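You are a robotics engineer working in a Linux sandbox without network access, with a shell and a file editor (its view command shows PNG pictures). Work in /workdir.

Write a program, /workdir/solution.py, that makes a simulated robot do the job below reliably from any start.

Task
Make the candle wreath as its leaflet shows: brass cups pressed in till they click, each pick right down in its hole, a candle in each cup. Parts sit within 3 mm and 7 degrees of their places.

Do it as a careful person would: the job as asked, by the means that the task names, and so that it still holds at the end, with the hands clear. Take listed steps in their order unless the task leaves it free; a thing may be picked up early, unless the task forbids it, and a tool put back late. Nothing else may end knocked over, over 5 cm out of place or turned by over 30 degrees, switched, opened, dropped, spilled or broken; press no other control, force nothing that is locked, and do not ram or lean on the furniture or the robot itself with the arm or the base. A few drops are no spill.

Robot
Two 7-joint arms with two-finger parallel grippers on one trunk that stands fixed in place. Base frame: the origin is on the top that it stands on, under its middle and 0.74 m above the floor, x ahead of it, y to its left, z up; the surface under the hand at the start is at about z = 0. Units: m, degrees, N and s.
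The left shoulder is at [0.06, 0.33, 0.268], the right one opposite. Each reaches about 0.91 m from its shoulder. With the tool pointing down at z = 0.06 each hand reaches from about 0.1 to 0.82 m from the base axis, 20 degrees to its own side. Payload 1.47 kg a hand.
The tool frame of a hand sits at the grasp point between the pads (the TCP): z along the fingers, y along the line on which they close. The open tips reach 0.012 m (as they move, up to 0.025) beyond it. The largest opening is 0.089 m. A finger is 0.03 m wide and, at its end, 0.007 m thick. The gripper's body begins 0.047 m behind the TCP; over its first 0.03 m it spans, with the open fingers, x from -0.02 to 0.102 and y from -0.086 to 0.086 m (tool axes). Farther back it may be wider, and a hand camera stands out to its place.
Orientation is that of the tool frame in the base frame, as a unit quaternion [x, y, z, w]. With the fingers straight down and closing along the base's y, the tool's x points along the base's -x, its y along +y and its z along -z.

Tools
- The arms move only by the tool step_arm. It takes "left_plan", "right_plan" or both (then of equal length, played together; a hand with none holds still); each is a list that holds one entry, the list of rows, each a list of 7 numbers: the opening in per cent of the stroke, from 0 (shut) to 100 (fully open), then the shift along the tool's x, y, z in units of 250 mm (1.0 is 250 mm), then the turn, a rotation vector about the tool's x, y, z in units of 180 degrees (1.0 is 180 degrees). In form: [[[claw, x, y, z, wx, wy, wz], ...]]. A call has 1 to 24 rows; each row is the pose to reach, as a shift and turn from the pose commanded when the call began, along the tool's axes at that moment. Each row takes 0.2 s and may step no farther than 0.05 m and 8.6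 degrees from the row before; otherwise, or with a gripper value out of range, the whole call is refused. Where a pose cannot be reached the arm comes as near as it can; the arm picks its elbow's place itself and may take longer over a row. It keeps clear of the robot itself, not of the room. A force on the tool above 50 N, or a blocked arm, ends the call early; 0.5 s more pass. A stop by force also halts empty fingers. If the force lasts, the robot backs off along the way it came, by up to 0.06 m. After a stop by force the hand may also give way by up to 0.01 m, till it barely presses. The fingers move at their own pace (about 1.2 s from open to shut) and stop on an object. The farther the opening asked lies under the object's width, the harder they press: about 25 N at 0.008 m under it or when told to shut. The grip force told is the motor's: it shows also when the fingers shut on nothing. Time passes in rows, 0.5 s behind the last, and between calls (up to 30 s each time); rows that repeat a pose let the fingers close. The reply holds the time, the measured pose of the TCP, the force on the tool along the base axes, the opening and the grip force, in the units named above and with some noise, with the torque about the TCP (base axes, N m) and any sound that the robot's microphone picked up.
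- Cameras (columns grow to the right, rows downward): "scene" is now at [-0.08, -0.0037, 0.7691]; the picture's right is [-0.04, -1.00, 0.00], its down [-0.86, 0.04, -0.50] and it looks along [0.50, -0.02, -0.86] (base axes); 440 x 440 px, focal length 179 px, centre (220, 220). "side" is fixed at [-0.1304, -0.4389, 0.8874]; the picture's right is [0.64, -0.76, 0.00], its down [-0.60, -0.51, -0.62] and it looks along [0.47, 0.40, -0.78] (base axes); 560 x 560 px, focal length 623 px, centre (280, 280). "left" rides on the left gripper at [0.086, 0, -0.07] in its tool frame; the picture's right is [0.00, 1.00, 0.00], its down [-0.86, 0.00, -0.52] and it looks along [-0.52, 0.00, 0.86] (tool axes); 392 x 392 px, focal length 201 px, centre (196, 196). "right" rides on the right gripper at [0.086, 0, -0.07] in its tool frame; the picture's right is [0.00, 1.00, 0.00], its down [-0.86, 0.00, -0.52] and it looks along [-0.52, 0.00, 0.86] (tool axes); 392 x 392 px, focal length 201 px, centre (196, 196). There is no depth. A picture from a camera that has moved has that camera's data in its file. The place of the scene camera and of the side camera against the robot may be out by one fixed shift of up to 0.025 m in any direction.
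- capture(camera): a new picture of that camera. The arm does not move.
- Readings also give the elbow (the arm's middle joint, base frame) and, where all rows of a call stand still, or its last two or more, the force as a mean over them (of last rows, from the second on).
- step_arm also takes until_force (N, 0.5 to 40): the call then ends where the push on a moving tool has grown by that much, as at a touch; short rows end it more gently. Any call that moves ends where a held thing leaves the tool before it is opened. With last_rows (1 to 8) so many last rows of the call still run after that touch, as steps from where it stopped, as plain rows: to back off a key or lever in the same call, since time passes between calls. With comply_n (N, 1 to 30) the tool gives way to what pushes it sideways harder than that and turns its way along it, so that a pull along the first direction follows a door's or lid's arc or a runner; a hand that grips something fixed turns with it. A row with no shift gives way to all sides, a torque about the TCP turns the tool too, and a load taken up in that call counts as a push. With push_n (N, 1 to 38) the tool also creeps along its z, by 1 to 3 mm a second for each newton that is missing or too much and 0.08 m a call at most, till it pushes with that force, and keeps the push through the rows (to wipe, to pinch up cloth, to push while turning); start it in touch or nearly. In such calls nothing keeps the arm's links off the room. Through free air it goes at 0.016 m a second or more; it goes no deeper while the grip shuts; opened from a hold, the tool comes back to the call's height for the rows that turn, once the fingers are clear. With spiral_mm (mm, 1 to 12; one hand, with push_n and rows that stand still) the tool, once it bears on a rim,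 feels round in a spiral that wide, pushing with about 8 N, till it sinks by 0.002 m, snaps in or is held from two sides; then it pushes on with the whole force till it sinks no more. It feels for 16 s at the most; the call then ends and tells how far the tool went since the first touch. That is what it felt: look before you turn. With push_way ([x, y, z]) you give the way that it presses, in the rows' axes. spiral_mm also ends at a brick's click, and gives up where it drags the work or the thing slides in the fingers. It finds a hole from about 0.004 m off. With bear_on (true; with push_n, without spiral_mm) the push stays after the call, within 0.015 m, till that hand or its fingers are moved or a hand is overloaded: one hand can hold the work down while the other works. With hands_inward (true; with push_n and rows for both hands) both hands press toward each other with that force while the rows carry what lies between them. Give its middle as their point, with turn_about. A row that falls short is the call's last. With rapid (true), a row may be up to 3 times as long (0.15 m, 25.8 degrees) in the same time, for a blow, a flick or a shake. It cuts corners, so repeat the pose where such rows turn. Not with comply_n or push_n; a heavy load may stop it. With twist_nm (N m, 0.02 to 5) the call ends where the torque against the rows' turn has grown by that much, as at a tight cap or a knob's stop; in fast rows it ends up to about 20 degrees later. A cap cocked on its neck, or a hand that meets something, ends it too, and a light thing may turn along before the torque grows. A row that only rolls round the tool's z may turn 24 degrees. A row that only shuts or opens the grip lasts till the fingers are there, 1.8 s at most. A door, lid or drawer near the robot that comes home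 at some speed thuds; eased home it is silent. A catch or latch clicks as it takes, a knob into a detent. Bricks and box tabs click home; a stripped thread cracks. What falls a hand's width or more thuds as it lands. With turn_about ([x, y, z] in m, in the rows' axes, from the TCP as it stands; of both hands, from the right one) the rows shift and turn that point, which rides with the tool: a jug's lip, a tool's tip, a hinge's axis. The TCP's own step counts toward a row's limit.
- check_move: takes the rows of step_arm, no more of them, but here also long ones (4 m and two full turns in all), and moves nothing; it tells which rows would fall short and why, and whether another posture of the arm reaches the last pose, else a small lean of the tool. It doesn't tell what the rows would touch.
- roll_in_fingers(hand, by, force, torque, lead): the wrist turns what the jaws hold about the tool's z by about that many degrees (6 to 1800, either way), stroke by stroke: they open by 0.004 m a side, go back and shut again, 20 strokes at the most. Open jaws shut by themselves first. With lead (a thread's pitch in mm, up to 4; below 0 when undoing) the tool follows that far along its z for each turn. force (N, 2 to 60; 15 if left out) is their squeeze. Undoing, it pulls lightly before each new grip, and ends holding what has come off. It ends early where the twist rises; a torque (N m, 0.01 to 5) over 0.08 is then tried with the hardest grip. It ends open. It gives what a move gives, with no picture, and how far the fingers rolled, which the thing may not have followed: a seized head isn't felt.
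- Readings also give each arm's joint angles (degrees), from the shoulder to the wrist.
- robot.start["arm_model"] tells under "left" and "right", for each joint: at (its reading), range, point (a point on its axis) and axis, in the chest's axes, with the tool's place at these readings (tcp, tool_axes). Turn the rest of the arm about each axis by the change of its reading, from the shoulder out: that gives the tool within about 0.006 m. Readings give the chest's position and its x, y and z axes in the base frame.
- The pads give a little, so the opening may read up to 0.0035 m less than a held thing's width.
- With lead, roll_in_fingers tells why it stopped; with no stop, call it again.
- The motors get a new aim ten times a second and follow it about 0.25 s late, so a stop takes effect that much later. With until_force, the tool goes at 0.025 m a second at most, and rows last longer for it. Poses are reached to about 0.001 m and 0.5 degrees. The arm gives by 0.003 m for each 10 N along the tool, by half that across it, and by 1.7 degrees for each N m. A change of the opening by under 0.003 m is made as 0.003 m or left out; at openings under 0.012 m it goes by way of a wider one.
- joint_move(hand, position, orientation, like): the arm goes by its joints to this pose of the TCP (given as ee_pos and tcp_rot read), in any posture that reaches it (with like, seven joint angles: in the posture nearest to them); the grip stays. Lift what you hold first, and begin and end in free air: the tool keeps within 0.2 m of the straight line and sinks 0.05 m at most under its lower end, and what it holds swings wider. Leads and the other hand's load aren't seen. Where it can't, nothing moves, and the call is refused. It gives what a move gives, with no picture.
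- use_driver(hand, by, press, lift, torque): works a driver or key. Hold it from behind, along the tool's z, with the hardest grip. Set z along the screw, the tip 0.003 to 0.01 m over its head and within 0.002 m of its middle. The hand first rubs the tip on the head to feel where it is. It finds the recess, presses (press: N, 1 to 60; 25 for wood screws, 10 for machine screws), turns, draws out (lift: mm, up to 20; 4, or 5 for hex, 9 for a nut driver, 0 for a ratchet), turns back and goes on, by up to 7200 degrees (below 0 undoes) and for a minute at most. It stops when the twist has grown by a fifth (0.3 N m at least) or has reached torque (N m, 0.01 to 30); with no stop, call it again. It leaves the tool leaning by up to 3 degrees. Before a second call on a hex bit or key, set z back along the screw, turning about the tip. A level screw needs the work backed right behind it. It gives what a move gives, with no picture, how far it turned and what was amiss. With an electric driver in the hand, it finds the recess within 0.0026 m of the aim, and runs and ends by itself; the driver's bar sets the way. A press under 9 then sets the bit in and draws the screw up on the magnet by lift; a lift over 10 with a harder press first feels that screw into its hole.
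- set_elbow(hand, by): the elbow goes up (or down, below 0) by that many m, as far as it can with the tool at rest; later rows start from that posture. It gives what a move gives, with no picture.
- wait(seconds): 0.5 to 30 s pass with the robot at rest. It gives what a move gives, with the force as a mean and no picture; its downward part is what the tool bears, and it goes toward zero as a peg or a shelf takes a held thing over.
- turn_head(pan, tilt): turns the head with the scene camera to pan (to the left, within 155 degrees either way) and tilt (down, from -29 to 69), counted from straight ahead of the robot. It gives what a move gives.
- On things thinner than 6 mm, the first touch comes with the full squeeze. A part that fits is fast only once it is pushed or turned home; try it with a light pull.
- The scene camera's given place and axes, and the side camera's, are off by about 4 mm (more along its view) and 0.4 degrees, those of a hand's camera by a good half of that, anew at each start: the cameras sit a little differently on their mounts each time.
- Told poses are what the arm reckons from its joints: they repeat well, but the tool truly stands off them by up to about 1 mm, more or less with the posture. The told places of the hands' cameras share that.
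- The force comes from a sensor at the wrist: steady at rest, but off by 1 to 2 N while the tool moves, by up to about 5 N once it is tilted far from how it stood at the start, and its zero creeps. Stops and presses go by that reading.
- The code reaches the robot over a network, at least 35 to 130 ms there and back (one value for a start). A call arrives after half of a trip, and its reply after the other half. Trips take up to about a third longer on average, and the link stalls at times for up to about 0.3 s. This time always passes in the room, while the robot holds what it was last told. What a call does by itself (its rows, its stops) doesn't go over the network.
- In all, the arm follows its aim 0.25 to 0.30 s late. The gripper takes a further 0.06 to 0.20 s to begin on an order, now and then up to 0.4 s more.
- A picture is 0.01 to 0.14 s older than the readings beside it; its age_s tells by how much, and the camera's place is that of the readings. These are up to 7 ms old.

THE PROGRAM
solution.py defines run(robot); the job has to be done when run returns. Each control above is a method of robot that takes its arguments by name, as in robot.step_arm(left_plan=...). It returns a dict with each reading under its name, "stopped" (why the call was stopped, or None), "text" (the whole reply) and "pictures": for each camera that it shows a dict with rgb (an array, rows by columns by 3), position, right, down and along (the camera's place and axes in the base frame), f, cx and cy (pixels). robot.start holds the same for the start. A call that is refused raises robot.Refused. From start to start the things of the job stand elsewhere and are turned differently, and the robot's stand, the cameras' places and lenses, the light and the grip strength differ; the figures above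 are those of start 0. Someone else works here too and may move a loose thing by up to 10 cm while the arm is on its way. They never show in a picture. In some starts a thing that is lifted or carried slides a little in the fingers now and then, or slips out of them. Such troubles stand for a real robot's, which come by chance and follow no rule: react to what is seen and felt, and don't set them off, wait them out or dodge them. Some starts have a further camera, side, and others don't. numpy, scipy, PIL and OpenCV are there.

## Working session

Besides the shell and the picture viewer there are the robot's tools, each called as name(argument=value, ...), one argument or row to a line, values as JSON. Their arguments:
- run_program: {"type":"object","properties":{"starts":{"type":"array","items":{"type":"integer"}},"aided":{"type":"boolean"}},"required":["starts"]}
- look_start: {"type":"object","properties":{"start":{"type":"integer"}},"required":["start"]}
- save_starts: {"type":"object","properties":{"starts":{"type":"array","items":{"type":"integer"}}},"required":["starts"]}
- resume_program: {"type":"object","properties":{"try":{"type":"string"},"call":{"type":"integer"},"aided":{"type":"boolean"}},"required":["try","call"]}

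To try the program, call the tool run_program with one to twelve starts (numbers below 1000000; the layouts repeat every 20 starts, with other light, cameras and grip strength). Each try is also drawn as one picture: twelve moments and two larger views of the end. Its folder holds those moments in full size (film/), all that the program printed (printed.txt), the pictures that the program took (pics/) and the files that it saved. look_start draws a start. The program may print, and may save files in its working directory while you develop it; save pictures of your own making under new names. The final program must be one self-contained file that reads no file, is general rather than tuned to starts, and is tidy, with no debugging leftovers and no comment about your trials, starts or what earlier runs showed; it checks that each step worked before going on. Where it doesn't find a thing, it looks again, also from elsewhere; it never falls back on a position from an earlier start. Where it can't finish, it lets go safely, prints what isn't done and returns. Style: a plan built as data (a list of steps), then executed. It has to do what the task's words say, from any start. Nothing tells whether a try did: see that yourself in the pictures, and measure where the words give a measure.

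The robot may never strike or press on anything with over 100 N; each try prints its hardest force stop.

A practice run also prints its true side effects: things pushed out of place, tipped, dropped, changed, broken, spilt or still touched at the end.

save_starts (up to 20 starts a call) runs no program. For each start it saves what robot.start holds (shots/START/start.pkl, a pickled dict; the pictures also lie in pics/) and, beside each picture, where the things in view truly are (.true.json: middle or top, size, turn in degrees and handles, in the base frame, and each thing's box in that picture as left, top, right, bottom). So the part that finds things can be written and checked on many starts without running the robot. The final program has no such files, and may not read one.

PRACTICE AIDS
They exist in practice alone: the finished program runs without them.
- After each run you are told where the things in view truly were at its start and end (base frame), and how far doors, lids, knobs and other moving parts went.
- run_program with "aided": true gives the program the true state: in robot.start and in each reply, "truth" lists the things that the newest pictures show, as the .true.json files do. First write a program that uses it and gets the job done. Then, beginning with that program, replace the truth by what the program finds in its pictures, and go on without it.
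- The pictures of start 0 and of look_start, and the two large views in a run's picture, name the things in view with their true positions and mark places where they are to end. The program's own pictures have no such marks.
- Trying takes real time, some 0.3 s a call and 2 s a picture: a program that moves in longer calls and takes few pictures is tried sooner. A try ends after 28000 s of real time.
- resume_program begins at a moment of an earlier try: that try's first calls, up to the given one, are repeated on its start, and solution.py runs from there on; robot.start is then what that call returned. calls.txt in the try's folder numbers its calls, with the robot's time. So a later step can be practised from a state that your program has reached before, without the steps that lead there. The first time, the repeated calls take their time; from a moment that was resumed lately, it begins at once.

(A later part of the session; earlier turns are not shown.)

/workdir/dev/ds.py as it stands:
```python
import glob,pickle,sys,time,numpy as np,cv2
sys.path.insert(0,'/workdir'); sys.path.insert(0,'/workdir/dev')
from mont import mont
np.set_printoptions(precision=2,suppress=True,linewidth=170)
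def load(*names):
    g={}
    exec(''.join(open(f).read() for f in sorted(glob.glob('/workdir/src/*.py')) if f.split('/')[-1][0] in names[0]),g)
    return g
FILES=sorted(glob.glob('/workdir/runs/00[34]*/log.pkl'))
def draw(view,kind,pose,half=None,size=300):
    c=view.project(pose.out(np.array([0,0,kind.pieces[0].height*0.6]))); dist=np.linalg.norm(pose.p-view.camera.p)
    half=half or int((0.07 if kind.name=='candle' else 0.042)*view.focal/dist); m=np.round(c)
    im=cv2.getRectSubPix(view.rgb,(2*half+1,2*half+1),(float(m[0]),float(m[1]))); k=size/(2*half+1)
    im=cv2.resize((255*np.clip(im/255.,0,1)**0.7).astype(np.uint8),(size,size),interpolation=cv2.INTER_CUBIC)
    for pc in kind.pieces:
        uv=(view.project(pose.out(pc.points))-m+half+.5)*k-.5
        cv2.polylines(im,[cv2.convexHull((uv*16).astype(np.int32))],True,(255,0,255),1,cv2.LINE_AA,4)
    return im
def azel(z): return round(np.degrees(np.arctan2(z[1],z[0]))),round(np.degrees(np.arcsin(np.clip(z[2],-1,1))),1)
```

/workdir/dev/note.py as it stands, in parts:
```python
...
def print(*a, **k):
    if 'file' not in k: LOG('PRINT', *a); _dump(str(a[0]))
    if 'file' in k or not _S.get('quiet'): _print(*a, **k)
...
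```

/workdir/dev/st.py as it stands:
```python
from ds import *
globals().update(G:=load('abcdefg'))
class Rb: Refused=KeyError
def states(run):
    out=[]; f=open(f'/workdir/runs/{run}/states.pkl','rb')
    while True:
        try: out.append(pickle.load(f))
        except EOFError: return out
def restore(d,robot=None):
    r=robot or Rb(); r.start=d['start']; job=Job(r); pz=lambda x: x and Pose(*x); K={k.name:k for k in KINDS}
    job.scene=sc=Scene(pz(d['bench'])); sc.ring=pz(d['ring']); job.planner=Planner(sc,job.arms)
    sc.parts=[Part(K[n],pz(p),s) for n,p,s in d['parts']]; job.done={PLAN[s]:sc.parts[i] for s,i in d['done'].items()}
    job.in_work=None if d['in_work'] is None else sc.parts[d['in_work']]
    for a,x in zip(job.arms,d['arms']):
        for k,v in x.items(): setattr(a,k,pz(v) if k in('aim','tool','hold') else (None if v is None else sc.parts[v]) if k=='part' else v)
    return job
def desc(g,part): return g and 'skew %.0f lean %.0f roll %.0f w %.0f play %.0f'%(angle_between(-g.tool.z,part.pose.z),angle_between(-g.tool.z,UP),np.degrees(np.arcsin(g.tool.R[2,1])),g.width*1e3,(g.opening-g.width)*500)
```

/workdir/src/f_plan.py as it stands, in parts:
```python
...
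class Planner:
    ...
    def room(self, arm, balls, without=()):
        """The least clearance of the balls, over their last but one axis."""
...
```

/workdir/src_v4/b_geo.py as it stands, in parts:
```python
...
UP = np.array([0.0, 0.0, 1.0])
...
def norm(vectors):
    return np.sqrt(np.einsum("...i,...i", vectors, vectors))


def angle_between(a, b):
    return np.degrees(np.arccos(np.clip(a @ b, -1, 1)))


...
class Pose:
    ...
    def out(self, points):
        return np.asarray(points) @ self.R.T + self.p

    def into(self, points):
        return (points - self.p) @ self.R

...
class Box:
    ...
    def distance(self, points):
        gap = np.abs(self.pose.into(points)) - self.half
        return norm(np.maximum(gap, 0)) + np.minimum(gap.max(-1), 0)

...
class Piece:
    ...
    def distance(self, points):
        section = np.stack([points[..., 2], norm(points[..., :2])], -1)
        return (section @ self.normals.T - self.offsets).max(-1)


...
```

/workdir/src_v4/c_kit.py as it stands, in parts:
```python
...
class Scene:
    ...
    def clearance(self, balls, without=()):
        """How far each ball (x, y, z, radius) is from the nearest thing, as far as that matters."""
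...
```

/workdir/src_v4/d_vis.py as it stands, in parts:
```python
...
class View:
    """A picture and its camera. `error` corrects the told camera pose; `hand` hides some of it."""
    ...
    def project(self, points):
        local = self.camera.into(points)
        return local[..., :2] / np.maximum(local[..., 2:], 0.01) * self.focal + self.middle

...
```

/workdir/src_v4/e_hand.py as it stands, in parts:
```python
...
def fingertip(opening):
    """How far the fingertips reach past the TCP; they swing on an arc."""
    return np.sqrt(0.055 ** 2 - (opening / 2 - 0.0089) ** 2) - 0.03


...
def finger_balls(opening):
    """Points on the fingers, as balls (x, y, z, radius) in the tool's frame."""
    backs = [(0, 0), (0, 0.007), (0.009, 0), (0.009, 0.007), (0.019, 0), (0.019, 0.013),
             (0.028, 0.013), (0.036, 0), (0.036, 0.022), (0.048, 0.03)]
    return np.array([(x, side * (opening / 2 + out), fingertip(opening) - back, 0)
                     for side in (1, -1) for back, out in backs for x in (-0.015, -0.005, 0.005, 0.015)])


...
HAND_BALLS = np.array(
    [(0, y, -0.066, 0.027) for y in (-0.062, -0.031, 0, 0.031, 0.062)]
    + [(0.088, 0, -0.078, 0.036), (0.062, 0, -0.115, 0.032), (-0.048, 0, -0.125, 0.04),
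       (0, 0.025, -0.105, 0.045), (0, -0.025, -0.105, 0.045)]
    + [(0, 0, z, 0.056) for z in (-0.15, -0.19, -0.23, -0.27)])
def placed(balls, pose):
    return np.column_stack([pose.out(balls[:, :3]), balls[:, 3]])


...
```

run_program(
  starts=[29,38,22,36],
  aided=true,
)

```text
start 29: the program crashed; ended at 305 s after 175 calls; force stops 0; side effects: advent cup2 is still touched; picture: runs/018_start29/film.png
truly, at the start (base frame, m): red candle middle [0.485, -0.345, 0.055], turned -90.0 degrees; boxwood pick middle [0.275, -0.345, 0.045], turned -90.0 degrees; sunflower pick middle [0.415, -0.275, 0.039], turned -90.0 degrees; eucalyptus pick middle [0.345, -0.345, 0.045], turned -90.0 degrees; red candle middle [0.485, -0.275, 0.055], turned -90.0 degrees; boxwood pick middle [0.275, -0.275, 0.045], turned -90.0 degrees; check pompom pick middle [0.415, -0.345, 0.045], turned -90.0 degrees; eucalyptus pick middle [0.345, -0.275, 0.045], turned -90.0 degrees; red candle middle [0.485, 0.215, 0.055], turned -90.0 degrees; boxwood pick middle [0.275, 0.215, 0.045], turned -90.0 degrees; sunflower pick middle [0.415, 0.145, 0.039], turned -90.0 degrees; eucalyptus pick middle [0.345, 0.215, 0.045], turned -90.0 degrees; red candle middle [0.485, 0.145, 0.055], turned -90.0 degrees; boxwood pick middle [0.275, 0.145, 0.045], turned -90.0 degrees; check pompom pick middle [0.415, 0.215, 0.045], turned -90.0 degrees; eucalyptus pick middle [0.345, 0.145, 0.045], turned -90.0 degrees
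truly, at the end (base frame, m): red candle middle [0.485, -0.345, 0.055], turned -90.0 degrees; boxwood pick middle [0.275, -0.345, 0.045], turned -90.0 degrees; sunflower pick middle [0.415, -0.275, 0.039], turned -90.0 degrees; eucalyptus pick middle [0.345, -0.345, 0.045], turned -90.0 degrees; red candle middle [0.485, -0.275, 0.055], turned -90.0 degrees; boxwood pick middle [0.275, -0.275, 0.045], turned -90.0 degrees; check pompom pick middle [0.415, -0.345, 0.045], turned -90.0 degrees; eucalyptus pick middle [0.345, -0.275, 0.045], turned -90.0 degrees; red candle middle [0.485, 0.215, 0.055], turned -90.0 degrees; boxwood pick middle [0.275, 0.215, 0.045], turned -90.0 degrees; sunflower pick middle [0.415, 0.145, 0.039], turned -90.0 degrees; eucalyptus pick middle [0.345, 0.215, 0.045], turned -90.0 degrees; red candle middle [0.485, 0.145, 0.055], turned -90.0 degrees; boxwood pick middle [0.275, 0.145, 0.045], turned -90.0 degrees; check pompom pick middle [0.415, 0.215, 0.045], turned -90.0 degrees; eucalyptus pick middle [0.345, 0.145, 0.045], turned -90.0 degrees
Traceback (most recent call last):
  File "solution.py", line 1567, in run
    try: _run(_Spy(robot))
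         ~~~~^^^^^^^^^^^^^
  File "solution.py", line 1583, in _run
    job.pick_up(arm,part,grasp); LOG('pulled',arm.heard); arm.heard=''
    ~~~~~~~~~~~^^^^^^^^^^^^^^^^
  File "solution.py", line 1199, in pick_up
    raise Setback(f"the fingers didn't close on the {part.kind.name}")
<run_path>.Setback: the fingers didn't close on the brass cup

start 38: the program ran to its end; ended at 521 s after 285 calls; force stops 2, the hardest at 51 N; side effects: none; picture: runs/018_start38/film.png
truly, at the start (base frame, m): red candle middle [0.485, -0.195, 0.055], turned -90.0 degrees; boxwood pick middle [0.275, -0.195, 0.045], turned -90.0 degrees; sunflower pick middle [0.415, -0.125, 0.039], turned -90.0 degrees; eucalyptus pick middle [0.345, -0.195, 0.045], turned -90.0 degrees; red candle middle [0.485, -0.125, 0.055], turned -90.0 degrees; boxwood pick middle [0.275, -0.125, 0.045], turned -90.0 degrees; check pompom pick middle [0.415, -0.195, 0.045], turned -90.0 degrees; eucalyptus pick middle [0.345, -0.125, 0.045], turned -90.0 degrees; red candle middle [0.485, 0.365, 0.055], turned -90.0 degrees; boxwood pick middle [0.275, 0.365, 0.045], turned -90.0 degrees; sunflower pick middle [0.415, 0.295, 0.039], turned -90.0 degrees; eucalyptus pick middle [0.345, 0.365, 0.045], turned -90.0 degrees; red candle middle [0.485, 0.295, 0.055], turned -90.0 degrees; boxwood pick middle [0.268, 0.231, 0.024], turned 84.0 degrees; check pompom pick middle [0.415, 0.365, 0.045], turned -90.0 degrees; eucalyptus pick middle [0.345, 0.295, 0.045], turned -90.0 degrees
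truly, at the end (base frame, m): red candle middle [0.485, -0.195, 0.055], turned -90.0 degrees; boxwood pick middle [0.275, -0.195, 0.045], turned -90.0 degrees; sunflower pick middle [0.415, -0.125, 0.039], turned -90.0 degrees; eucalyptus pick middle [0.345, -0.195, 0.045], turned -90.0 degrees; red candle middle [0.485, -0.125, 0.055], turned -90.0 degrees; boxwood pick middle [0.275, -0.125, 0.045], turned -90.0 degrees; check pompom pick middle [0.415, -0.195, 0.045], turned -90.0 degrees; eucalyptus pick middle [0.345, -0.125, 0.045], turned -90.0 degrees; red candle middle [0.485, 0.365, 0.055], turned -90.0 degrees; boxwood pick middle [0.275, 0.365, 0.045], turned -90.0 degrees; sunflower pick middle [0.415, 0.295, 0.039], turned -90.0 degrees; eucalyptus pick middle [0.345, 0.365, 0.045], turned -90.0 degrees; red candle middle [0.485, 0.295, 0.055], turned -90.0 degrees; boxwood pick middle [0.38, 0.563, 0.016], turned -143.0 degrees; check pompom pick middle [0.415, 0.365, 0.045], turned -90.0 degrees; eucalyptus pick middle [0.345, 0.295, 0.045], turned -90.0 degrees

start 22: the program ran to its end; ended at 484 s after 272 calls; force stops 1, the hardest at 52 N; side effects: none; picture: runs/018_start22/film.png
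truly, at the start (base frame, m): red candle middle [0.485, -0.245, 0.055], turned -90.0 degrees; boxwood pick middle [0.275, -0.245, 0.045], turned -90.0 degrees; sunflower pick middle [0.415, -0.175, 0.039], turned -90.0 degrees; eucalyptus pick middle [0.345, -0.245, 0.045], turned -90.0 degrees; red candle middle [0.485, -0.175, 0.055], turned -90.0 degrees; boxwood pick middle [0.275, -0.175, 0.045], turned -90.0 degrees; check pompom pick middle [0.415, -0.245, 0.045], turned -90.0 degrees; eucalyptus pick middle [0.345, -0.175, 0.045], turned -90.0 degrees; red candle middle [0.485, 0.315, 0.055], turned -90.0 degrees; boxwood pick middle [0.275, 0.315, 0.045], turned -90.0 degrees; sunflower pick middle [0.415, 0.245, 0.039], turned -90.0 degrees; eucalyptus pick middle [0.345, 0.315, 0.045], turned -90.0 degrees; red candle middle [0.485, 0.245, 0.055], turned -90.0 degrees; boxwood pick middle [0.275, 0.245, 0.045], turned -90.0 degrees; check pompom pick middle [0.415, 0.315, 0.045], turned -90.0 degrees; eucalyptus pick middle [0.345, 0.245, 0.045], turned -90.0 degrees
truly, at the end (base frame, m): red candle middle [0.485, -0.245, 0.055], turned -90.0 degrees; boxwood pick middle [0.275, -0.245, 0.045], turned -90.0 degrees; sunflower pick middle [0.415, -0.175, 0.039], turned -90.0 degrees; eucalyptus pick middle [0.345, -0.245, 0.045], turned -90.0 degrees; red candle middle [0.485, -0.175, 0.055], turned -90.0 degrees; boxwood pick middle [0.275, -0.175, 0.045], turned -90.0 degrees; check pompom pick middle [0.415, -0.245, 0.045], turned -90.0 degrees; eucalyptus pick middle [0.345, -0.175, 0.045], turned -90.0 degrees; red candle middle [0.485, 0.315, 0.055], turned -90.0 degrees; boxwood pick middle [0.275, 0.315, 0.045], turned -90.0 degrees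; sunflower pick middle [0.415, 0.245, 0.039], turned -90.0 degrees; eucalyptus pick middle [0.345, 0.315, 0.045], turned -90.0 degrees; red candle middle [0.485, 0.245, 0.055], turned -90.0 degrees; boxwood pick middle [0.275, 0.245, 0.045], turned -90.0 degrees; check pompom pick middle [0.415, 0.315, 0.045], turned -90.0 degrees; eucalyptus pick middle [0.345, 0.245, 0.045], turned -90.0 degrees

start 36: the program ran to its end; ended at 449 s after 243 calls; force stops 0; side effects: none; picture: runs/018_start36/film.png
truly, at the start (base frame, m): red candle middle [0.485, -0.345, 0.055], turned -90.0 degrees; boxwood pick middle [0.275, -0.345, 0.045], turned -90.0 degrees; sunflower pick middle [0.415, -0.275, 0.039], turned -90.0 degrees; eucalyptus pick middle [0.345, -0.345, 0.045], turned -90.0 degrees; red candle middle [0.485, -0.275, 0.055], turned -90.0 degrees; boxwood pick middle [0.275, -0.275, 0.045], turned -90.0 degrees; check pompom pick middle [0.415, -0.345, 0.045], turned -90.0 degrees; eucalyptus pick middle [0.345, -0.275, 0.045], turned -90.0 degrees; red candle middle [0.485, 0.215, 0.055], turned -90.0 degrees; boxwood pick middle [0.275, 0.215, 0.045], turned -90.0 degrees; sunflower pick middle [0.415, 0.145, 0.039], turned -90.0 degrees; eucalyptus pick middle [0.345, 0.215, 0.045], turned -90.0 degrees; red candle middle [0.485, 0.145, 0.055], turned -90.0 degrees; boxwood pick middle [0.275, 0.145, 0.045], turned -90.0 degrees; check pompom pick middle [0.415, 0.215, 0.045], turned -90.0 degrees; eucalyptus pick middle [0.345, 0.145, 0.045], turned -90.0 degrees
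truly, at the end (base frame, m): red candle middle [0.485, -0.345, 0.055], turned -90.0 degrees; boxwood pick middle [0.275, -0.345, 0.045], turned -90.0 degrees; sunflower pick middle [0.415, -0.275, 0.039], turned -90.0 degrees; eucalyptus pick middle [0.345, -0.345, 0.045], turned -90.0 degrees; red candle middle [0.485, -0.275, 0.055], turned -90.0 degrees; boxwood pick middle [0.275, -0.275, 0.045], turned -90.0 degrees; check pompom pick middle [0.415, -0.345, 0.045], turned -90.0 degrees; eucalyptus pick middle [0.345, -0.275, 0.045], turned -90.0 degrees; red candle middle [0.485, 0.215, 0.055], turned -90.0 degrees; boxwood pick middle [0.275, 0.215, 0.045], turned -90.0 degrees; sunflower pick middle [0.415, 0.145, 0.039], turned -90.0 degrees; eucalyptus pick middle [0.345, 0.215, 0.045], turned -90.0 degrees; red candle middle [0.485, 0.145, 0.055], turned -90.0 degrees; boxwood pick middle [0.275, 0.145, 0.045], turned -90.0 degrees; check pompom pick middle [0.415, 0.215, 0.045], turned -90.0 degrees; eucalyptus pick middle [0.345, 0.145, 0.045], turned -90.0 degrees
```

```bash
cd /workdir; for s in 29 38 22 36; do echo "=== $s"; grep -E "RESULT|pulled|check" runs/018_start$s/log.txt | cut -c1-100; done; tail -32 runs/018_start29/log.txt | cut -c1-150 | head -24; grep -h "50 N\|force" runs/018_start38/log.txt | grep -v "as much as" | cut -c1-200
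```

```text
=== 29
[70 121] pulled pop
[75 130] RESULT lean 36 x 2.3 in True direct
[78 134] check loose (77.0 78.7 24.6) moved (-0.6 0.2 -7.4) 0.63 0.59 
[85 146] pulled pop
[90 156] RESULT lean 6 y -3.4 in True direct
[93 160] check loose (77.1 78.8 30.8) moved (-0.0 0.1 -1.2) 0.97 0.94 
[100 172] pulled pop
[105 182] RESULT lean 24 y 4.7 in True direct
[108 186] check loose (76.1 80.2 31.0) moved (-0.2 0.0 -1.0) 0.83 0.84 
[115 197] pulled pop
[120 207] RESULT lean 0 y 2.6 in True direct
[123 210] check loose (75.8 80.1 31.4) moved (-0.1 0.0 -0.6) 0.97 0.94 
[129 220] pulled pop
[134 231] RESULT lean 6 x 3.4 in True direct
[137 234] check loose (75.9 80.4 31.3) moved (-0.0 -0.0 -0.7) 0.98 0.95 
[144 247] pulled pop
[150 260] RESULT lean 36 y -2.8 in True direct
[153 263] check loose (75.2 80.8 26.0) moved (-0.6 -0.0 -6.0) 0.73 0.62 
[159 275] pulled pop
[166 291] RESULT lean 36 x 4.9 in True comply OK
[169 295] check loose (75.2 81.5 35.9) moved (0.0 0.2 3.9) 0.72 0.78 
    job.pick_up(arm,part,grasp); LOG('pulled',arm.heard); arm.heard=''
=== 38
[97 173] pulled pop
[102 183] RESULT lean 6 x -2.1 in True direct
[105 187] check loose (76.5 79.2 34.6) moved (-0.4 -0.1 2.6) 0.96 0.97 
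[112 199] pulled pop
[120 216] RESULT lean 24 x -2.0 in True regrip OK
[123 219] check loose (76.1 78.7 32.8) moved (-0.2 0.0 0.8) 0.90 0.92 
[130 231] pulled pop
[136 245] RESULT lean 0 x -2.5 in True direct
[139 248] check loose (76.8 79.6 35.1) moved (0.2 0.1 3.1) 0.96 0.98 
[146 261] pulled pop
[151 271] RESULT lean 24 y 2.1 in True direct
[154 275] check loose (75.9 79.3 33.1) moved (-0.2 -0.0 1.1) 0.92 0.92 
[161 287] pulled pop
[168 305] RESULT lean 6 y -4.1 in True wiggle FAIL then30 False
[171 310] check loose (76.2 79.8 34.4) moved (0.1 0.1 2.4) 0.97 0.95 
[178 321] pulled 
[186 341] RESULT lean 0 y -4.8 in True comply OK
[189 346] check loose (77.0 79.3 32.7) moved (0.2 0.1 0.7) 0.96 0.98 
[196 359] pulled pop
[204 375] RESULT lean 36 x -3.9 in True regrip OK
[207 379] check loose (76.5 77.5 32.6) moved (-0.3 0.0 0.6) 0.86 0.89 
[213 390] pulled pop
[220 407] RESULT lean 36 y -3.6 in True wiggle FAIL then30 False
[223 412] check loose (76.7 77.4 33.2) moved (0.1 0.2 1.2) 0.85 0.90 
[230 424] pulled 
[235 434] RESULT lean 24 y 2.5 in True direct
[238 438] check loose (76.5 77.6 32.9) moved (-0.1 0.1 0.9) 0.93 0.92 
[244 448] pulled pop
[250 462] RESULT lean 24 x 4.2 in True comply OK
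[253 467] check loose (76.2 77.8 32.3) moved (0.1 0.2 0.3) 0.90 0.92 
[260 478] pulled pop
[265 488] RESULT lean 0 y -1.7 in True direct
[268 491] check loose (76.6 78.7 34.3) moved (0.1 0.1 2.3) 0.96 0.97 
[274 502] pulled pop
[282 518] RESULT lean 0 y -3.9 in True regrip OK
[285 521] check loose (76.5 78.5 33.1) moved (0.0 0.0 1.1) 0.96 0.98 
=== 22
[84 147] pulled pop
[90 160] RESULT lean 24 x -2.9 in True direct
[93 163] check loose (79.4 80.1 34.0) moved (-0.0 0.1 2.0) 0.86 0.79 
[100 175] pulled pop
[106 188] RESULT lean 0 x 2.5 in True direct
[109 191] check loose (79.3 80.3 34.3) moved (0.2 0.0 2.3) 0.97 0.98 
[116 202] pulled pop
[121 212] RESULT lean 6 y 3.6 in True direct
[124 216] check loose (79.6 80.2 34.1) moved (0.2 -0.1 2.1) 0.97 0.98 
[131 227] pulled pop
[136 237] RESULT lean 24 y 2.6 in True direct
[139 241] check loose (79.7 80.7 33.9) moved (0.2 0.3 1.9) 0.89 0.89 
[146 252] pulled pop
[154 268] RESULT lean 0 y 3.1 in True regrip OK
[157 271] check loose (79.8 79.9 34.7) moved (0.0 -0.0 2.7) 0.97 0.98 
[163 282] pulled pop
[169 294] RESULT lean 6 y 2.1 in True direct
[172 298] check loose (80.6 80.0 33.3) moved (0.2 -0.1 1.3) 0.97 0.98 
[179 309] pulled pop
[185 322] RESULT lean 0 y -1.9 in True direct
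[188 326] check loose (80.7 79.4 33.6) moved (-0.0 -0.0 1.6) 0.97 0.98 
[195 338] pulled pop
[201 351] RESULT lean 24 y 4.0 in True direct
[204 355] check loose (80.3 79.0 33.0) moved (0.0 0.1 1.0) 0.95 0.94 
[211 366] pulled pop
[217 378] RESULT lean 6 x -2.4 in True direct
[220 382] check loose (80.4 79.5 33.5) moved (-0.2 0.1 1.5) 0.97 0.97 
[227 393] pulled pop
[233 405] RESULT lean 0 x 3.3 in True direct
[236 410] check loose (80.9 79.5 33.7) moved (0.1 -0.0 1.7) 0.97 0.98 
[242 420] pulled pop
[251 443] RESULT lean 0 x 4.7 in True wiggle FAIL then30 False
[254 448] check loose (81.9 78.9 34.6) moved (0.7 0.1 2.6) 0.96 0.98 
[261 460] pulled 
[269 479] RESULT lean 24 y 4.8 in True comply FAIL then30 True
[272 484] check loose (81.5 79.3 33.6) moved (-0.4 0.5 1.6) 0.87 0.85 
=== 36
[64 119] pulled pop
[70 132] RESULT lean 36 x 4.5 in True direct
[73 136] check loose (79.1 76.4 30.7) moved (-0.1 0.3 -1.3) 0.85 0.73 
[80 149] pulled pop
[85 159] RESULT lean 36 x 4.1 in True direct
[88 163] check loose (79.0 75.9 31.1) moved (-0.1 0.4 -0.9) 0.85 0.67 
[95 175] pulled pop
[100 186] RESULT lean 6 y 4.9 in True direct
[103 190] check loose (79.0 75.6 32.1) moved (0.0 0.2 0.1) 0.98 0.98 
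[110 203] pulled pop
[116 216] RESULT lean 36 x -3.5 in True direct
[119 220] check loose (78.2 74.6 32.0) moved (-0.1 -0.1 0.0) 0.84 0.71 
[126 233] pulled pop
[131 243] RESULT lean 24 y 3.2 in True direct
[134 247] check loose (79.5 75.2 34.5) moved (0.0 0.2 2.5) 0.91 0.84 
[141 259] pulled pop
[147 272] RESULT lean 6 y 3.3 in True direct
[150 276] check loose (80.6 75.4 32.6) moved (-0.1 0.2 0.6) 0.98 0.97 
[157 290] pulled pop
[162 300] RESULT lean 36 y 3.1 in True direct
[165 304] check loose (81.8 75.0 35.0) moved (-0.0 0.0 3.0) 0.86 0.82 
[172 317] pulled pop
[179 333] RESULT lean 0 y -4.1 in True comply OK
[182 338] check loose (82.7 75.5 33.9) moved (-0.3 0.5 1.9) 0.95 0.97 
[189 352] pulled pop
[194 362] RESULT lean 36 y 3.8 in True direct
[197 366] check loose (82.5 74.6 34.1) moved (-0.1 -0.0 2.1) 0.87 0.80 
[203 378] pulled pop
[208 388] RESULT lean 36 y -4.9 in True direct
[211 392] check loose (82.9 74.4 34.5) moved (0.1 -0.0 2.5) 0.91 0.85 
[218 404] pulled pop
[224 418] RESULT lean 6 y 2.7 in True direct
[227 421] check loose (83.9 74.2 32.8) moved (0.0 -0.1 0.8) 0.98 0.98 
[234 433] pulled pop
[240 445] RESULT lean 0 y -3.3 in True direct
[243 449] check loose (83.7 73.7 32.4) moved (-0.1 -0.1 0.4) 0.96 0.97 
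[150 260]    ! step_arm 18 heard snap stopped stopped in row 8 (left hand): the force on the tool changed by as much as was asked; the commanded pose 
[150 260] press at (-0.9 -0.4 -0.0) F [-1.2, -0.1, 0.9] True
[150 260] RESULT lean 36 y -2.8 in True direct
[153 263] check loose (75.2 80.8 26.0) moved (-0.6 -0.0 -6.0) 0.73 0.62 
[155 266] pick racked (73.2 80.8 32.0) moved (-2.6 -0.0 0.0) 0.72 0.65 
[158 272] grip left opening 0.0288 skew 36 lean 36 depth 7.1 F [-1.0, 0.3, 3.1]
[159 275]    ! step_arm None heard pop stopped None
[159 275] pulled pop
[160 275] hand moved (1.0 0.0 0.7) tilt 2.0 0.92 0.84 op 0.0288 
[160 275] seat (-0.7 0.5) yaw 0.95
[163 280] touch at (-0.0 -0.3 9.2) F [-0.5, 0.0, -0.1] True
[164 284] wiggle at (-0.1 -0.7 2.2) F [-2.7, -0.8, 1.1] False
[165 288]    ! step_arm 18 heard None stopped stopped in row 12 (left hand): the force on the tool changed by as much as was asked; the commanded pose
[165 288] press at (0.1 -1.1 1.7) F [-1.9, -0.9, 2.7] True
[166 291]    ! step_arm None heard snap stopped None
[166 291] wiggle at (-0.1 -3.0 0.1) F [-0.7, -1.1, 19.7] False
[166 291] RESULT lean 36 x 4.9 in True comply OK
[168 295]    ! step_arm None heard pop stopped None
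[169 295] check loose (75.2 81.5 35.9) moved (0.0 0.2 3.9) 0.72 0.78 
[172 299] pick racked (72.5 81.8 32.0) moved (-2.7 0.5 0.0) 0.51 0.72 
[175 305] grip left opening 0.0364 skew 36 lean 36 depth 7.3 F [0.0, 0.1, 0.9]
[175 305] Traceback (most recent call last):
  File "solution.py", line 1567, in run
    try: _run(_Spy(robot))
[168 305]    ! step_arm 30 heard None stopped stopped in row 14 (left hand): the force on the tool passed its limit at 51 N (the readings are from after the
[220 407]    ! step_arm 30 heard None stopped stopped in row 14 (left hand): the force on the tool passed its limit at 51 N (the readings are from after the
```

```bash
cd /workdir; grep -l "heard pop" runs/0{09,1[0-7]}*/log.txt; grep -h -B4 -A2 "heard pop" runs/01[2-7]*/log.txt | cut -c1-120 | head -60; ls runs/017_start51/pics | grep png | tail -8; ls runs/016_start49/pics runs/016_start40/pics | grep png | head -120 | tr '\n' ' '
```

```text
145_left.png
148_left.png
156_left.png
169_right.png
176_right.png
185_right.png
188_right.png
196_right.png
000_left.png 000_right.png 000_scene.png 000_side.png 009_left.png 011_left.png 014_left.png 016_left.png 021_right.png 024_right.png 026_right.png 028_right.png 032_left.png 036_left.png 039_right.png 043_right.png 047_right.png 049_right.png 052_right.png 054_right.png 057_right.png 059_right.png 063_left.png 066_left.png 069_left.png 076_left.png 084_left.png 098_left.png 106_left.png 119_right.png 135_right.png 137_right.png 142_right.png 145_right.png 153_right.png 174_right.png 177_right.png 180_right.png 182_right.png 188_right.png 194_right.png 206_right.png 213_right.png 221_right.png 226_left.png 232_left.png 238_left.png 241_left.png 247_left.png 253_left.png 257_right.png 264_right.png 269_right.png 272_right.png 279_right.png 284_right.png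 289_left.png 295_left.png 300_left.png 304_left.png 310_left.png 315_left.png 320_right.png 326_right.png 331_right.png 335_right.png 341_right.png 346_right.png 349_right.png 356_right.png 361_right.png 365_left.png 372_left.png 377_left.png 380_left.png 387_left.png 392_left.png 396_right.png 402_right.png 408_right.png 412_left.png 418_left.png 424_left.png 427_left.png 433_left.png 438_left.png 442_right.png 449_right.png 454_right.png 457_right.png 463_right.png 469_right.png 474_left.png 476_left.png 478_left.png 480_left.png 000_left.png 000_right.png 000_scene.png 000_side.png 009_left.png 011_left.png 014_left.png 016_left.png 021_right.png 024_right.png 026_right.png 028_right.png 032_left.png 036_left.png 039_right.png 043_right.png 047_right.png 049_right.png 052_right.png 054_right.png 057_right.png 059_right.png 064_left.png 072_left.png 
```

```bash
cd /workdir; ls runs/016_start49/pics | grep png | sed -n 20,45p | tr '\n' ' '; python - <<'E'
import cv2,numpy as np,glob
def crop(run,i,box=(116,130,276,290)):
    f=glob.glob(f'runs/{run}/pics/{i:03d}_*.png')[0]; im=cv2.imread(f)[box[1]:box[3],box[0]:box[2]]; im=cv2.resize(im,(400,400),interpolation=cv2.INTER_CUBIC); im=(255*(im/255.)**0.7).astype(np.uint8); cv2.putText(im,f'{run} {i}',(5,15),0,0.5,(255,0,255)); return im
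B=(116,160,276,320)
ims=[crop('016_start51',169,(116,110,276,270)),crop('016_start51',176,B),crop('017_start51',169,(116,110,276,270)),crop('017_start51',176,B),
     crop('016_start40',145,(116,110,276,270)),crop('016_start40',153,B),crop('016_start40',174,(116,110,276,270)),crop('016_start40',177,(116,110,276,270))]
cv2.imwrite('v/m.png',np.vstack([np.hstack(ims[i:i+4]) for i in range(0,8,4)]))
E
```

```text
054_right.png 057_right.png 059_right.png 064_left.png 072_left.png 082_left.png 090_left.png 101_right.png 109_right.png 119_right.png 135_right.png 139_right.png 141_right.png 145_right.png 153_right.png 169_right.png 171_right.png 176_right.png 179_right.png 187_right.png 198_left.png 205_left.png 211_left.png 214_left.png 220_left.png 226_left.png 
```

View /workdir/v/m.png

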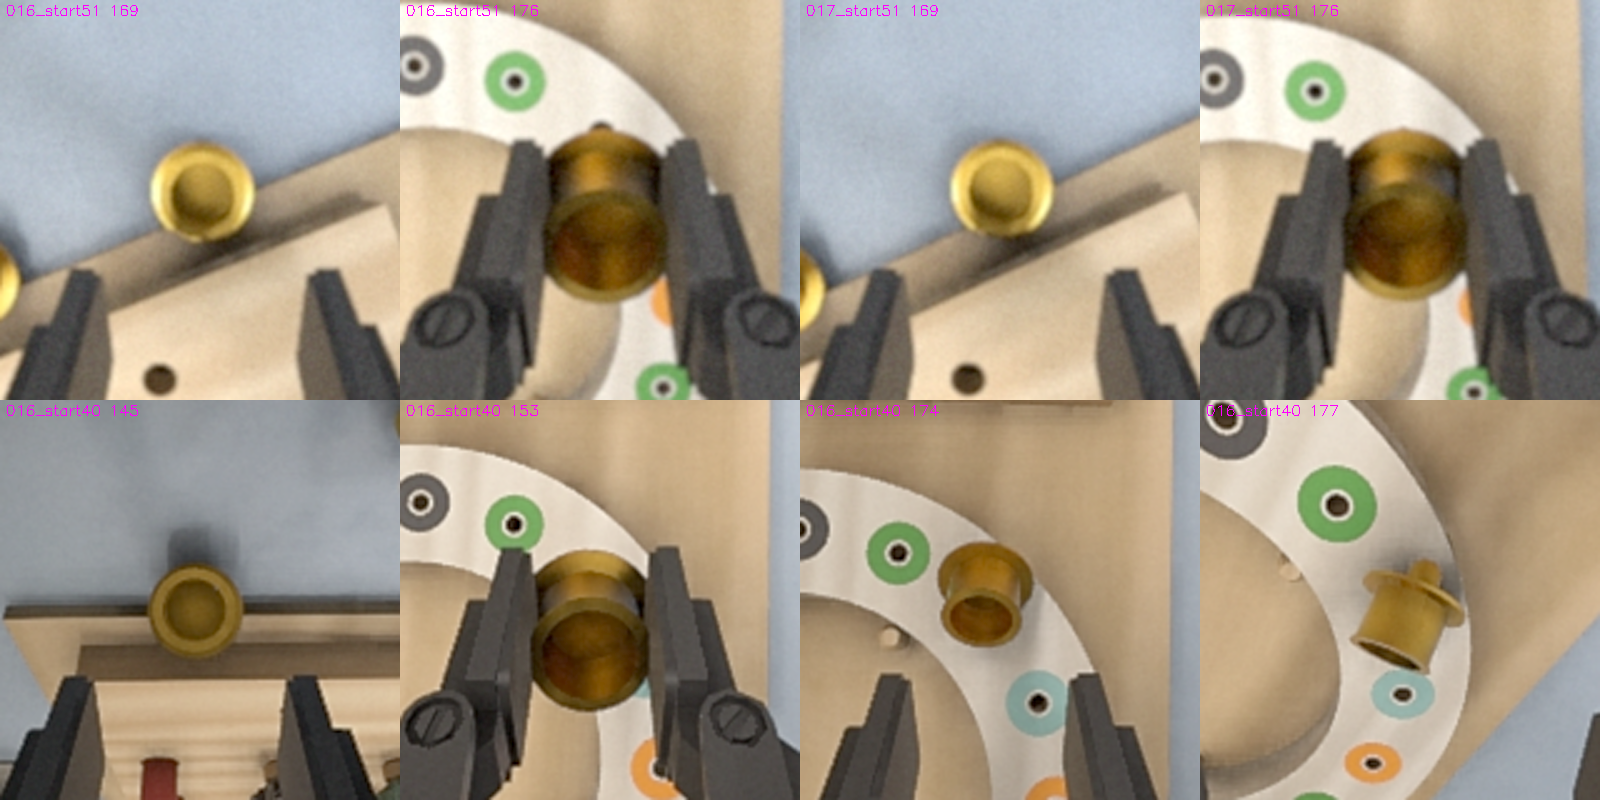

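```bash
cd /workdir; cat > dev/t50.py <<'E'
from st import *
import glob
for f in sorted(glob.glob('/workdir/runs/01[3-7]*/states.pkl')):
    run=f.split('/')[-2]
    for d in states(run):
        if 'met something' in d['tag']:
            job=restore(d); part=job.in_work; B=job.scene.bench; arm=min(job.arms,key=lambda a:norm(a.tool.p-part.centre))
            fb=placed(finger_balls(arm.opening),arm.tool); c=job.scene.clearance(fb,[part]); 
            print(run,d['call'],part.kind.name,'at',(B.into(part.centre)*1e3).round(),'el %.0f'%(90-angle_between(part.pose.z,UP)),'in tool',(arm.tool.into(part.centre)*1e3).round(1),'tip %.1f'%(fingertip(arm.opening)*1e3),'op',arm.opening,'y axis',arm.tool.R[:,1].round(2),'lean %.0f'%angle_between(-arm.tool.z,UP),
                  'clear %.1f'%(c.min()*1e3),(B.into(fb[c.argmin(),:3])*1e3).round(),'own %.1f'%(part.distance(fb[:,:3]).min()*1e3),'body %.1f'%(job.planner.room(arm,placed(HAND_BALLS,arm.tool)[None],[part])[0]*1e3))
E
python dev/t50.py
```

```text
Traceback (most recent call last):
  File "/workdir/dev/t50.py", line 1, in <module>
    from st import *
  File "/workdir/dev/st.py", line 1, in <module>
    from ds import *
  File "/workdir/dev/ds.py", line 3, in <module>
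    from mont import mont
  File "/workdir/dev/mont.py", line 2, in <module>
    run,out,*ids=sys.argv[1:]
    ^^^^^^^^^^^^
ValueError: not enough values to unpack (expected at least 2, got 0)
```

```bash
cd /workdir; mv dev/mont.py dev/mont2.py; cat > dev/mont.py <<'E'
import cv2,numpy as np
def mont(ims,out,cols=4):
    ims=list(ims); ims+=[ims[0]*0]*(-len(ims)%cols)
    cv2.imwrite(out,np.vstack([np.hstack(ims[i:i+cols]) for i in range(0,len(ims),cols)])[...,::-1])
E
cat dev/ds.py | head -30; python dev/t50.py
```

```text
import glob,pickle,sys,time,numpy as np,cv2
sys.path.insert(0,'/workdir'); sys.path.insert(0,'/workdir/dev')
from mont import mont
np.set_printoptions(precision=2,suppress=True,linewidth=170)
def load(*names):
    g={}
    exec(''.join(open(f).read() for f in sorted(glob.glob('/workdir/src/*.py')) if f.split('/')[-1][0] in names[0]),g)
    return g
FILES=sorted(glob.glob('/workdir/runs/00[34]*/log.pkl'))
def draw(view,kind,pose,half=None,size=300):
    c=view.project(pose.out(np.array([0,0,kind.pieces[0].height*0.6]))); dist=np.linalg.norm(pose.p-view.camera.p)
    half=half or int((0.07 if kind.name=='candle' else 0.042)*view.focal/dist); m=np.round(c)
    im=cv2.getRectSubPix(view.rgb,(2*half+1,2*half+1),(float(m[0]),float(m[1]))); k=size/(2*half+1)
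    im=cv2.resize((255*np.clip(im/255.,0,1)**0.7).astype(np.uint8),(size,size),interpolation=cv2.INTER_CUBIC)
    for pc in kind.pieces:
        uv=(view.project(pose.out(pc.points))-m+half+.5)*k-.5
        cv2.polylines(im,[cv2.convexHull((uv*16).astype(np.int32))],True,(255,0,255),1,cv2.LINE_AA,4)
    return im
def azel(z): return round(np.degrees(np.arctan2(z[1],z[0]))),round(np.degrees(np.arcsin(np.clip(z[2],-1,1))),1)
013_start31 237 boxwood pick at [  8. 181.  46.] el 10 in tool [ 4.7 -0.2 44.1] tip 23.3 op 0.0449 y axis [-0.05 -1.   -0.  ] lean 8 clear 4.4 [ 22. 202.  65.] own 12.2 body 27.1
013_start31 429 eucalyptus pick at [ -34. -161.   28.] el 17 in tool [-33.   -1.   15.4] tip 24.9 op 0.024 y axis [0.15 0.97 0.2 ] lean 17 clear 4.7 [ -54. -176.   28.] own 2.9 body 17.4
013_start32 88 brass cup at [ 65. 264.  48.] el 46 in tool [-2.2  0.4 45.8] tip 24.2 op 0.0368 y axis [-0.52 -0.75 -0.41] lean 24 clear 7.4 [ 52. 230.  66.] own 9.1 body 33.3
013_start34 133 brass cup at [ -24. -416.   25.] el 90 in tool [-0.1 -0.2 20.4] tip 23.3 op 0.0451 y axis [-0.06 -1.    0.  ] lean 0 clear 6.5 [ -37. -386.   22.] own 7.6 body 44.8
013_start36 134 brass cup at [  16. -237.   48.] el 46 in tool [ 0.1 -0.5 60.4] tip 24.1 op 0.0375 y axis [-0.11  0.79 -0.6 ] lean 37 clear 2.5 [  23. -193.   62.] own 19.4 body 51.0
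013_start36 149 brass cup at [  15. -238.   48.] el 46 in tool [-11.   -0.6  63.5] tip 24.1 op 0.0372 y axis [-0.15  0.79 -0.6 ] lean 40 clear 2.9 [  21. -194.   62.] own 20.0 body 53.6
015_start28 431 sunflower pick at [  54. -405.   13.] el -60 in tool [-8.8  0.9 22. ] tip 23.0 op 0.0475 y axis [-1.    0.02  0.  ] lean 29 clear 0.7 [  32. -399.    9.] own 4.5 body 10.0
017_start54 137 brass cup at [ -27. -416.   25.] el 89 in tool [-0.  -0.2 19.3] tip 23.2 op 0.0456 y axis [ 0.03 -1.    0.  ] lean 1 clear 6.7 [ -13. -386.   21.] own 6.7 body 43.4
017_start58 128 brass cup at [  19. -417.   25.] el 90 in tool [ 0.1  0.1 19.8] tip 23.1 op 0.0461 y axis [ 0.09 -1.    0.01] lean 0 clear 6.2 [  31. -385.   22.] own 7.2 body 46.7
```

```bash
cd /workdir; cat > dev/t51.py <<'E'
from st import *
import json
def view_of(run,i,arm):
    f=glob.glob(f'/workdir/runs/{run}/pics/{i:03d}_*.png')[0]; j=json.load(open(f[:-4]+'.json')); j['rgb']=cv2.imread(f)[...,::-1]
    return View(j,arm.camera_error,arm.white),f
if __name__=='__main__':
    run='017_start58'; d=[d for d in states(run) if 'met something' in d['tag']][0]; job=restore(d)
    print(sorted(os.listdir(f'/workdir/runs/{run}/pics'))[::2]) if (os:=__import__('os')) else 0
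    ims=[]
    for i,a in [(int(x.split('/')[-1][:3]),'right' in x) for x in sorted(glob.glob(f'/workdir/runs/{run}/pics/*.png'))[-6:]]:
        v,f=view_of(run,i,job.arms[a]); im=cv2.resize(v.rgb.astype(np.uint8),None,fx=2,fy=2,interpolation=cv2.INTER_CUBIC)
        for b in job.scene.boxes[1:4]:
            c=b.pose.out(b.half*np.array([(1,1,1),(1,-1,1),(-1,-1,1),(-1,1,1),(1,1,1)]))
            for p,q in zip(c,c[1:]):
                P=np.linspace(p,q,60); P=P[v.camera.into(P)[:,2]>0.03]
                for u in (v.project(P)+.5)*2-.5: cv2.circle(im,tuple(np.round(u).astype(int).tolist()),1,(255,0,255),-1)
        ims.append(im[:520])
    mont(ims,'/workdir/v/m.png',2)
E
python dev/t51.py
```

```text
['000_left.json', '000_right.json', '000_scene.json', '000_side.json', '008_left.json', '010_left.json', '012_left.json', '015_left.json', '020_right.json', '022_right.json', '025_right.json', '027_right.json', '031_left.json', '035_left.json', '038_right.json', '042_right.json', '047_right.json', '050_right.json', '052_right.json', '056_left.json', '059_left.json', '061_left.json', '064_left.json', '066_left.json', '069_left.json', '073_left.json', '092_left.json', '094_left.json', '096_left.json', '100_left.json', '108_left.json', '119_left.json', '127_left.json', '138_right.json', '145_right.json', '154_right.json', '161_right.json', '163_right.json', '166_right.json', '169_right.json', '177_right.json']
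```

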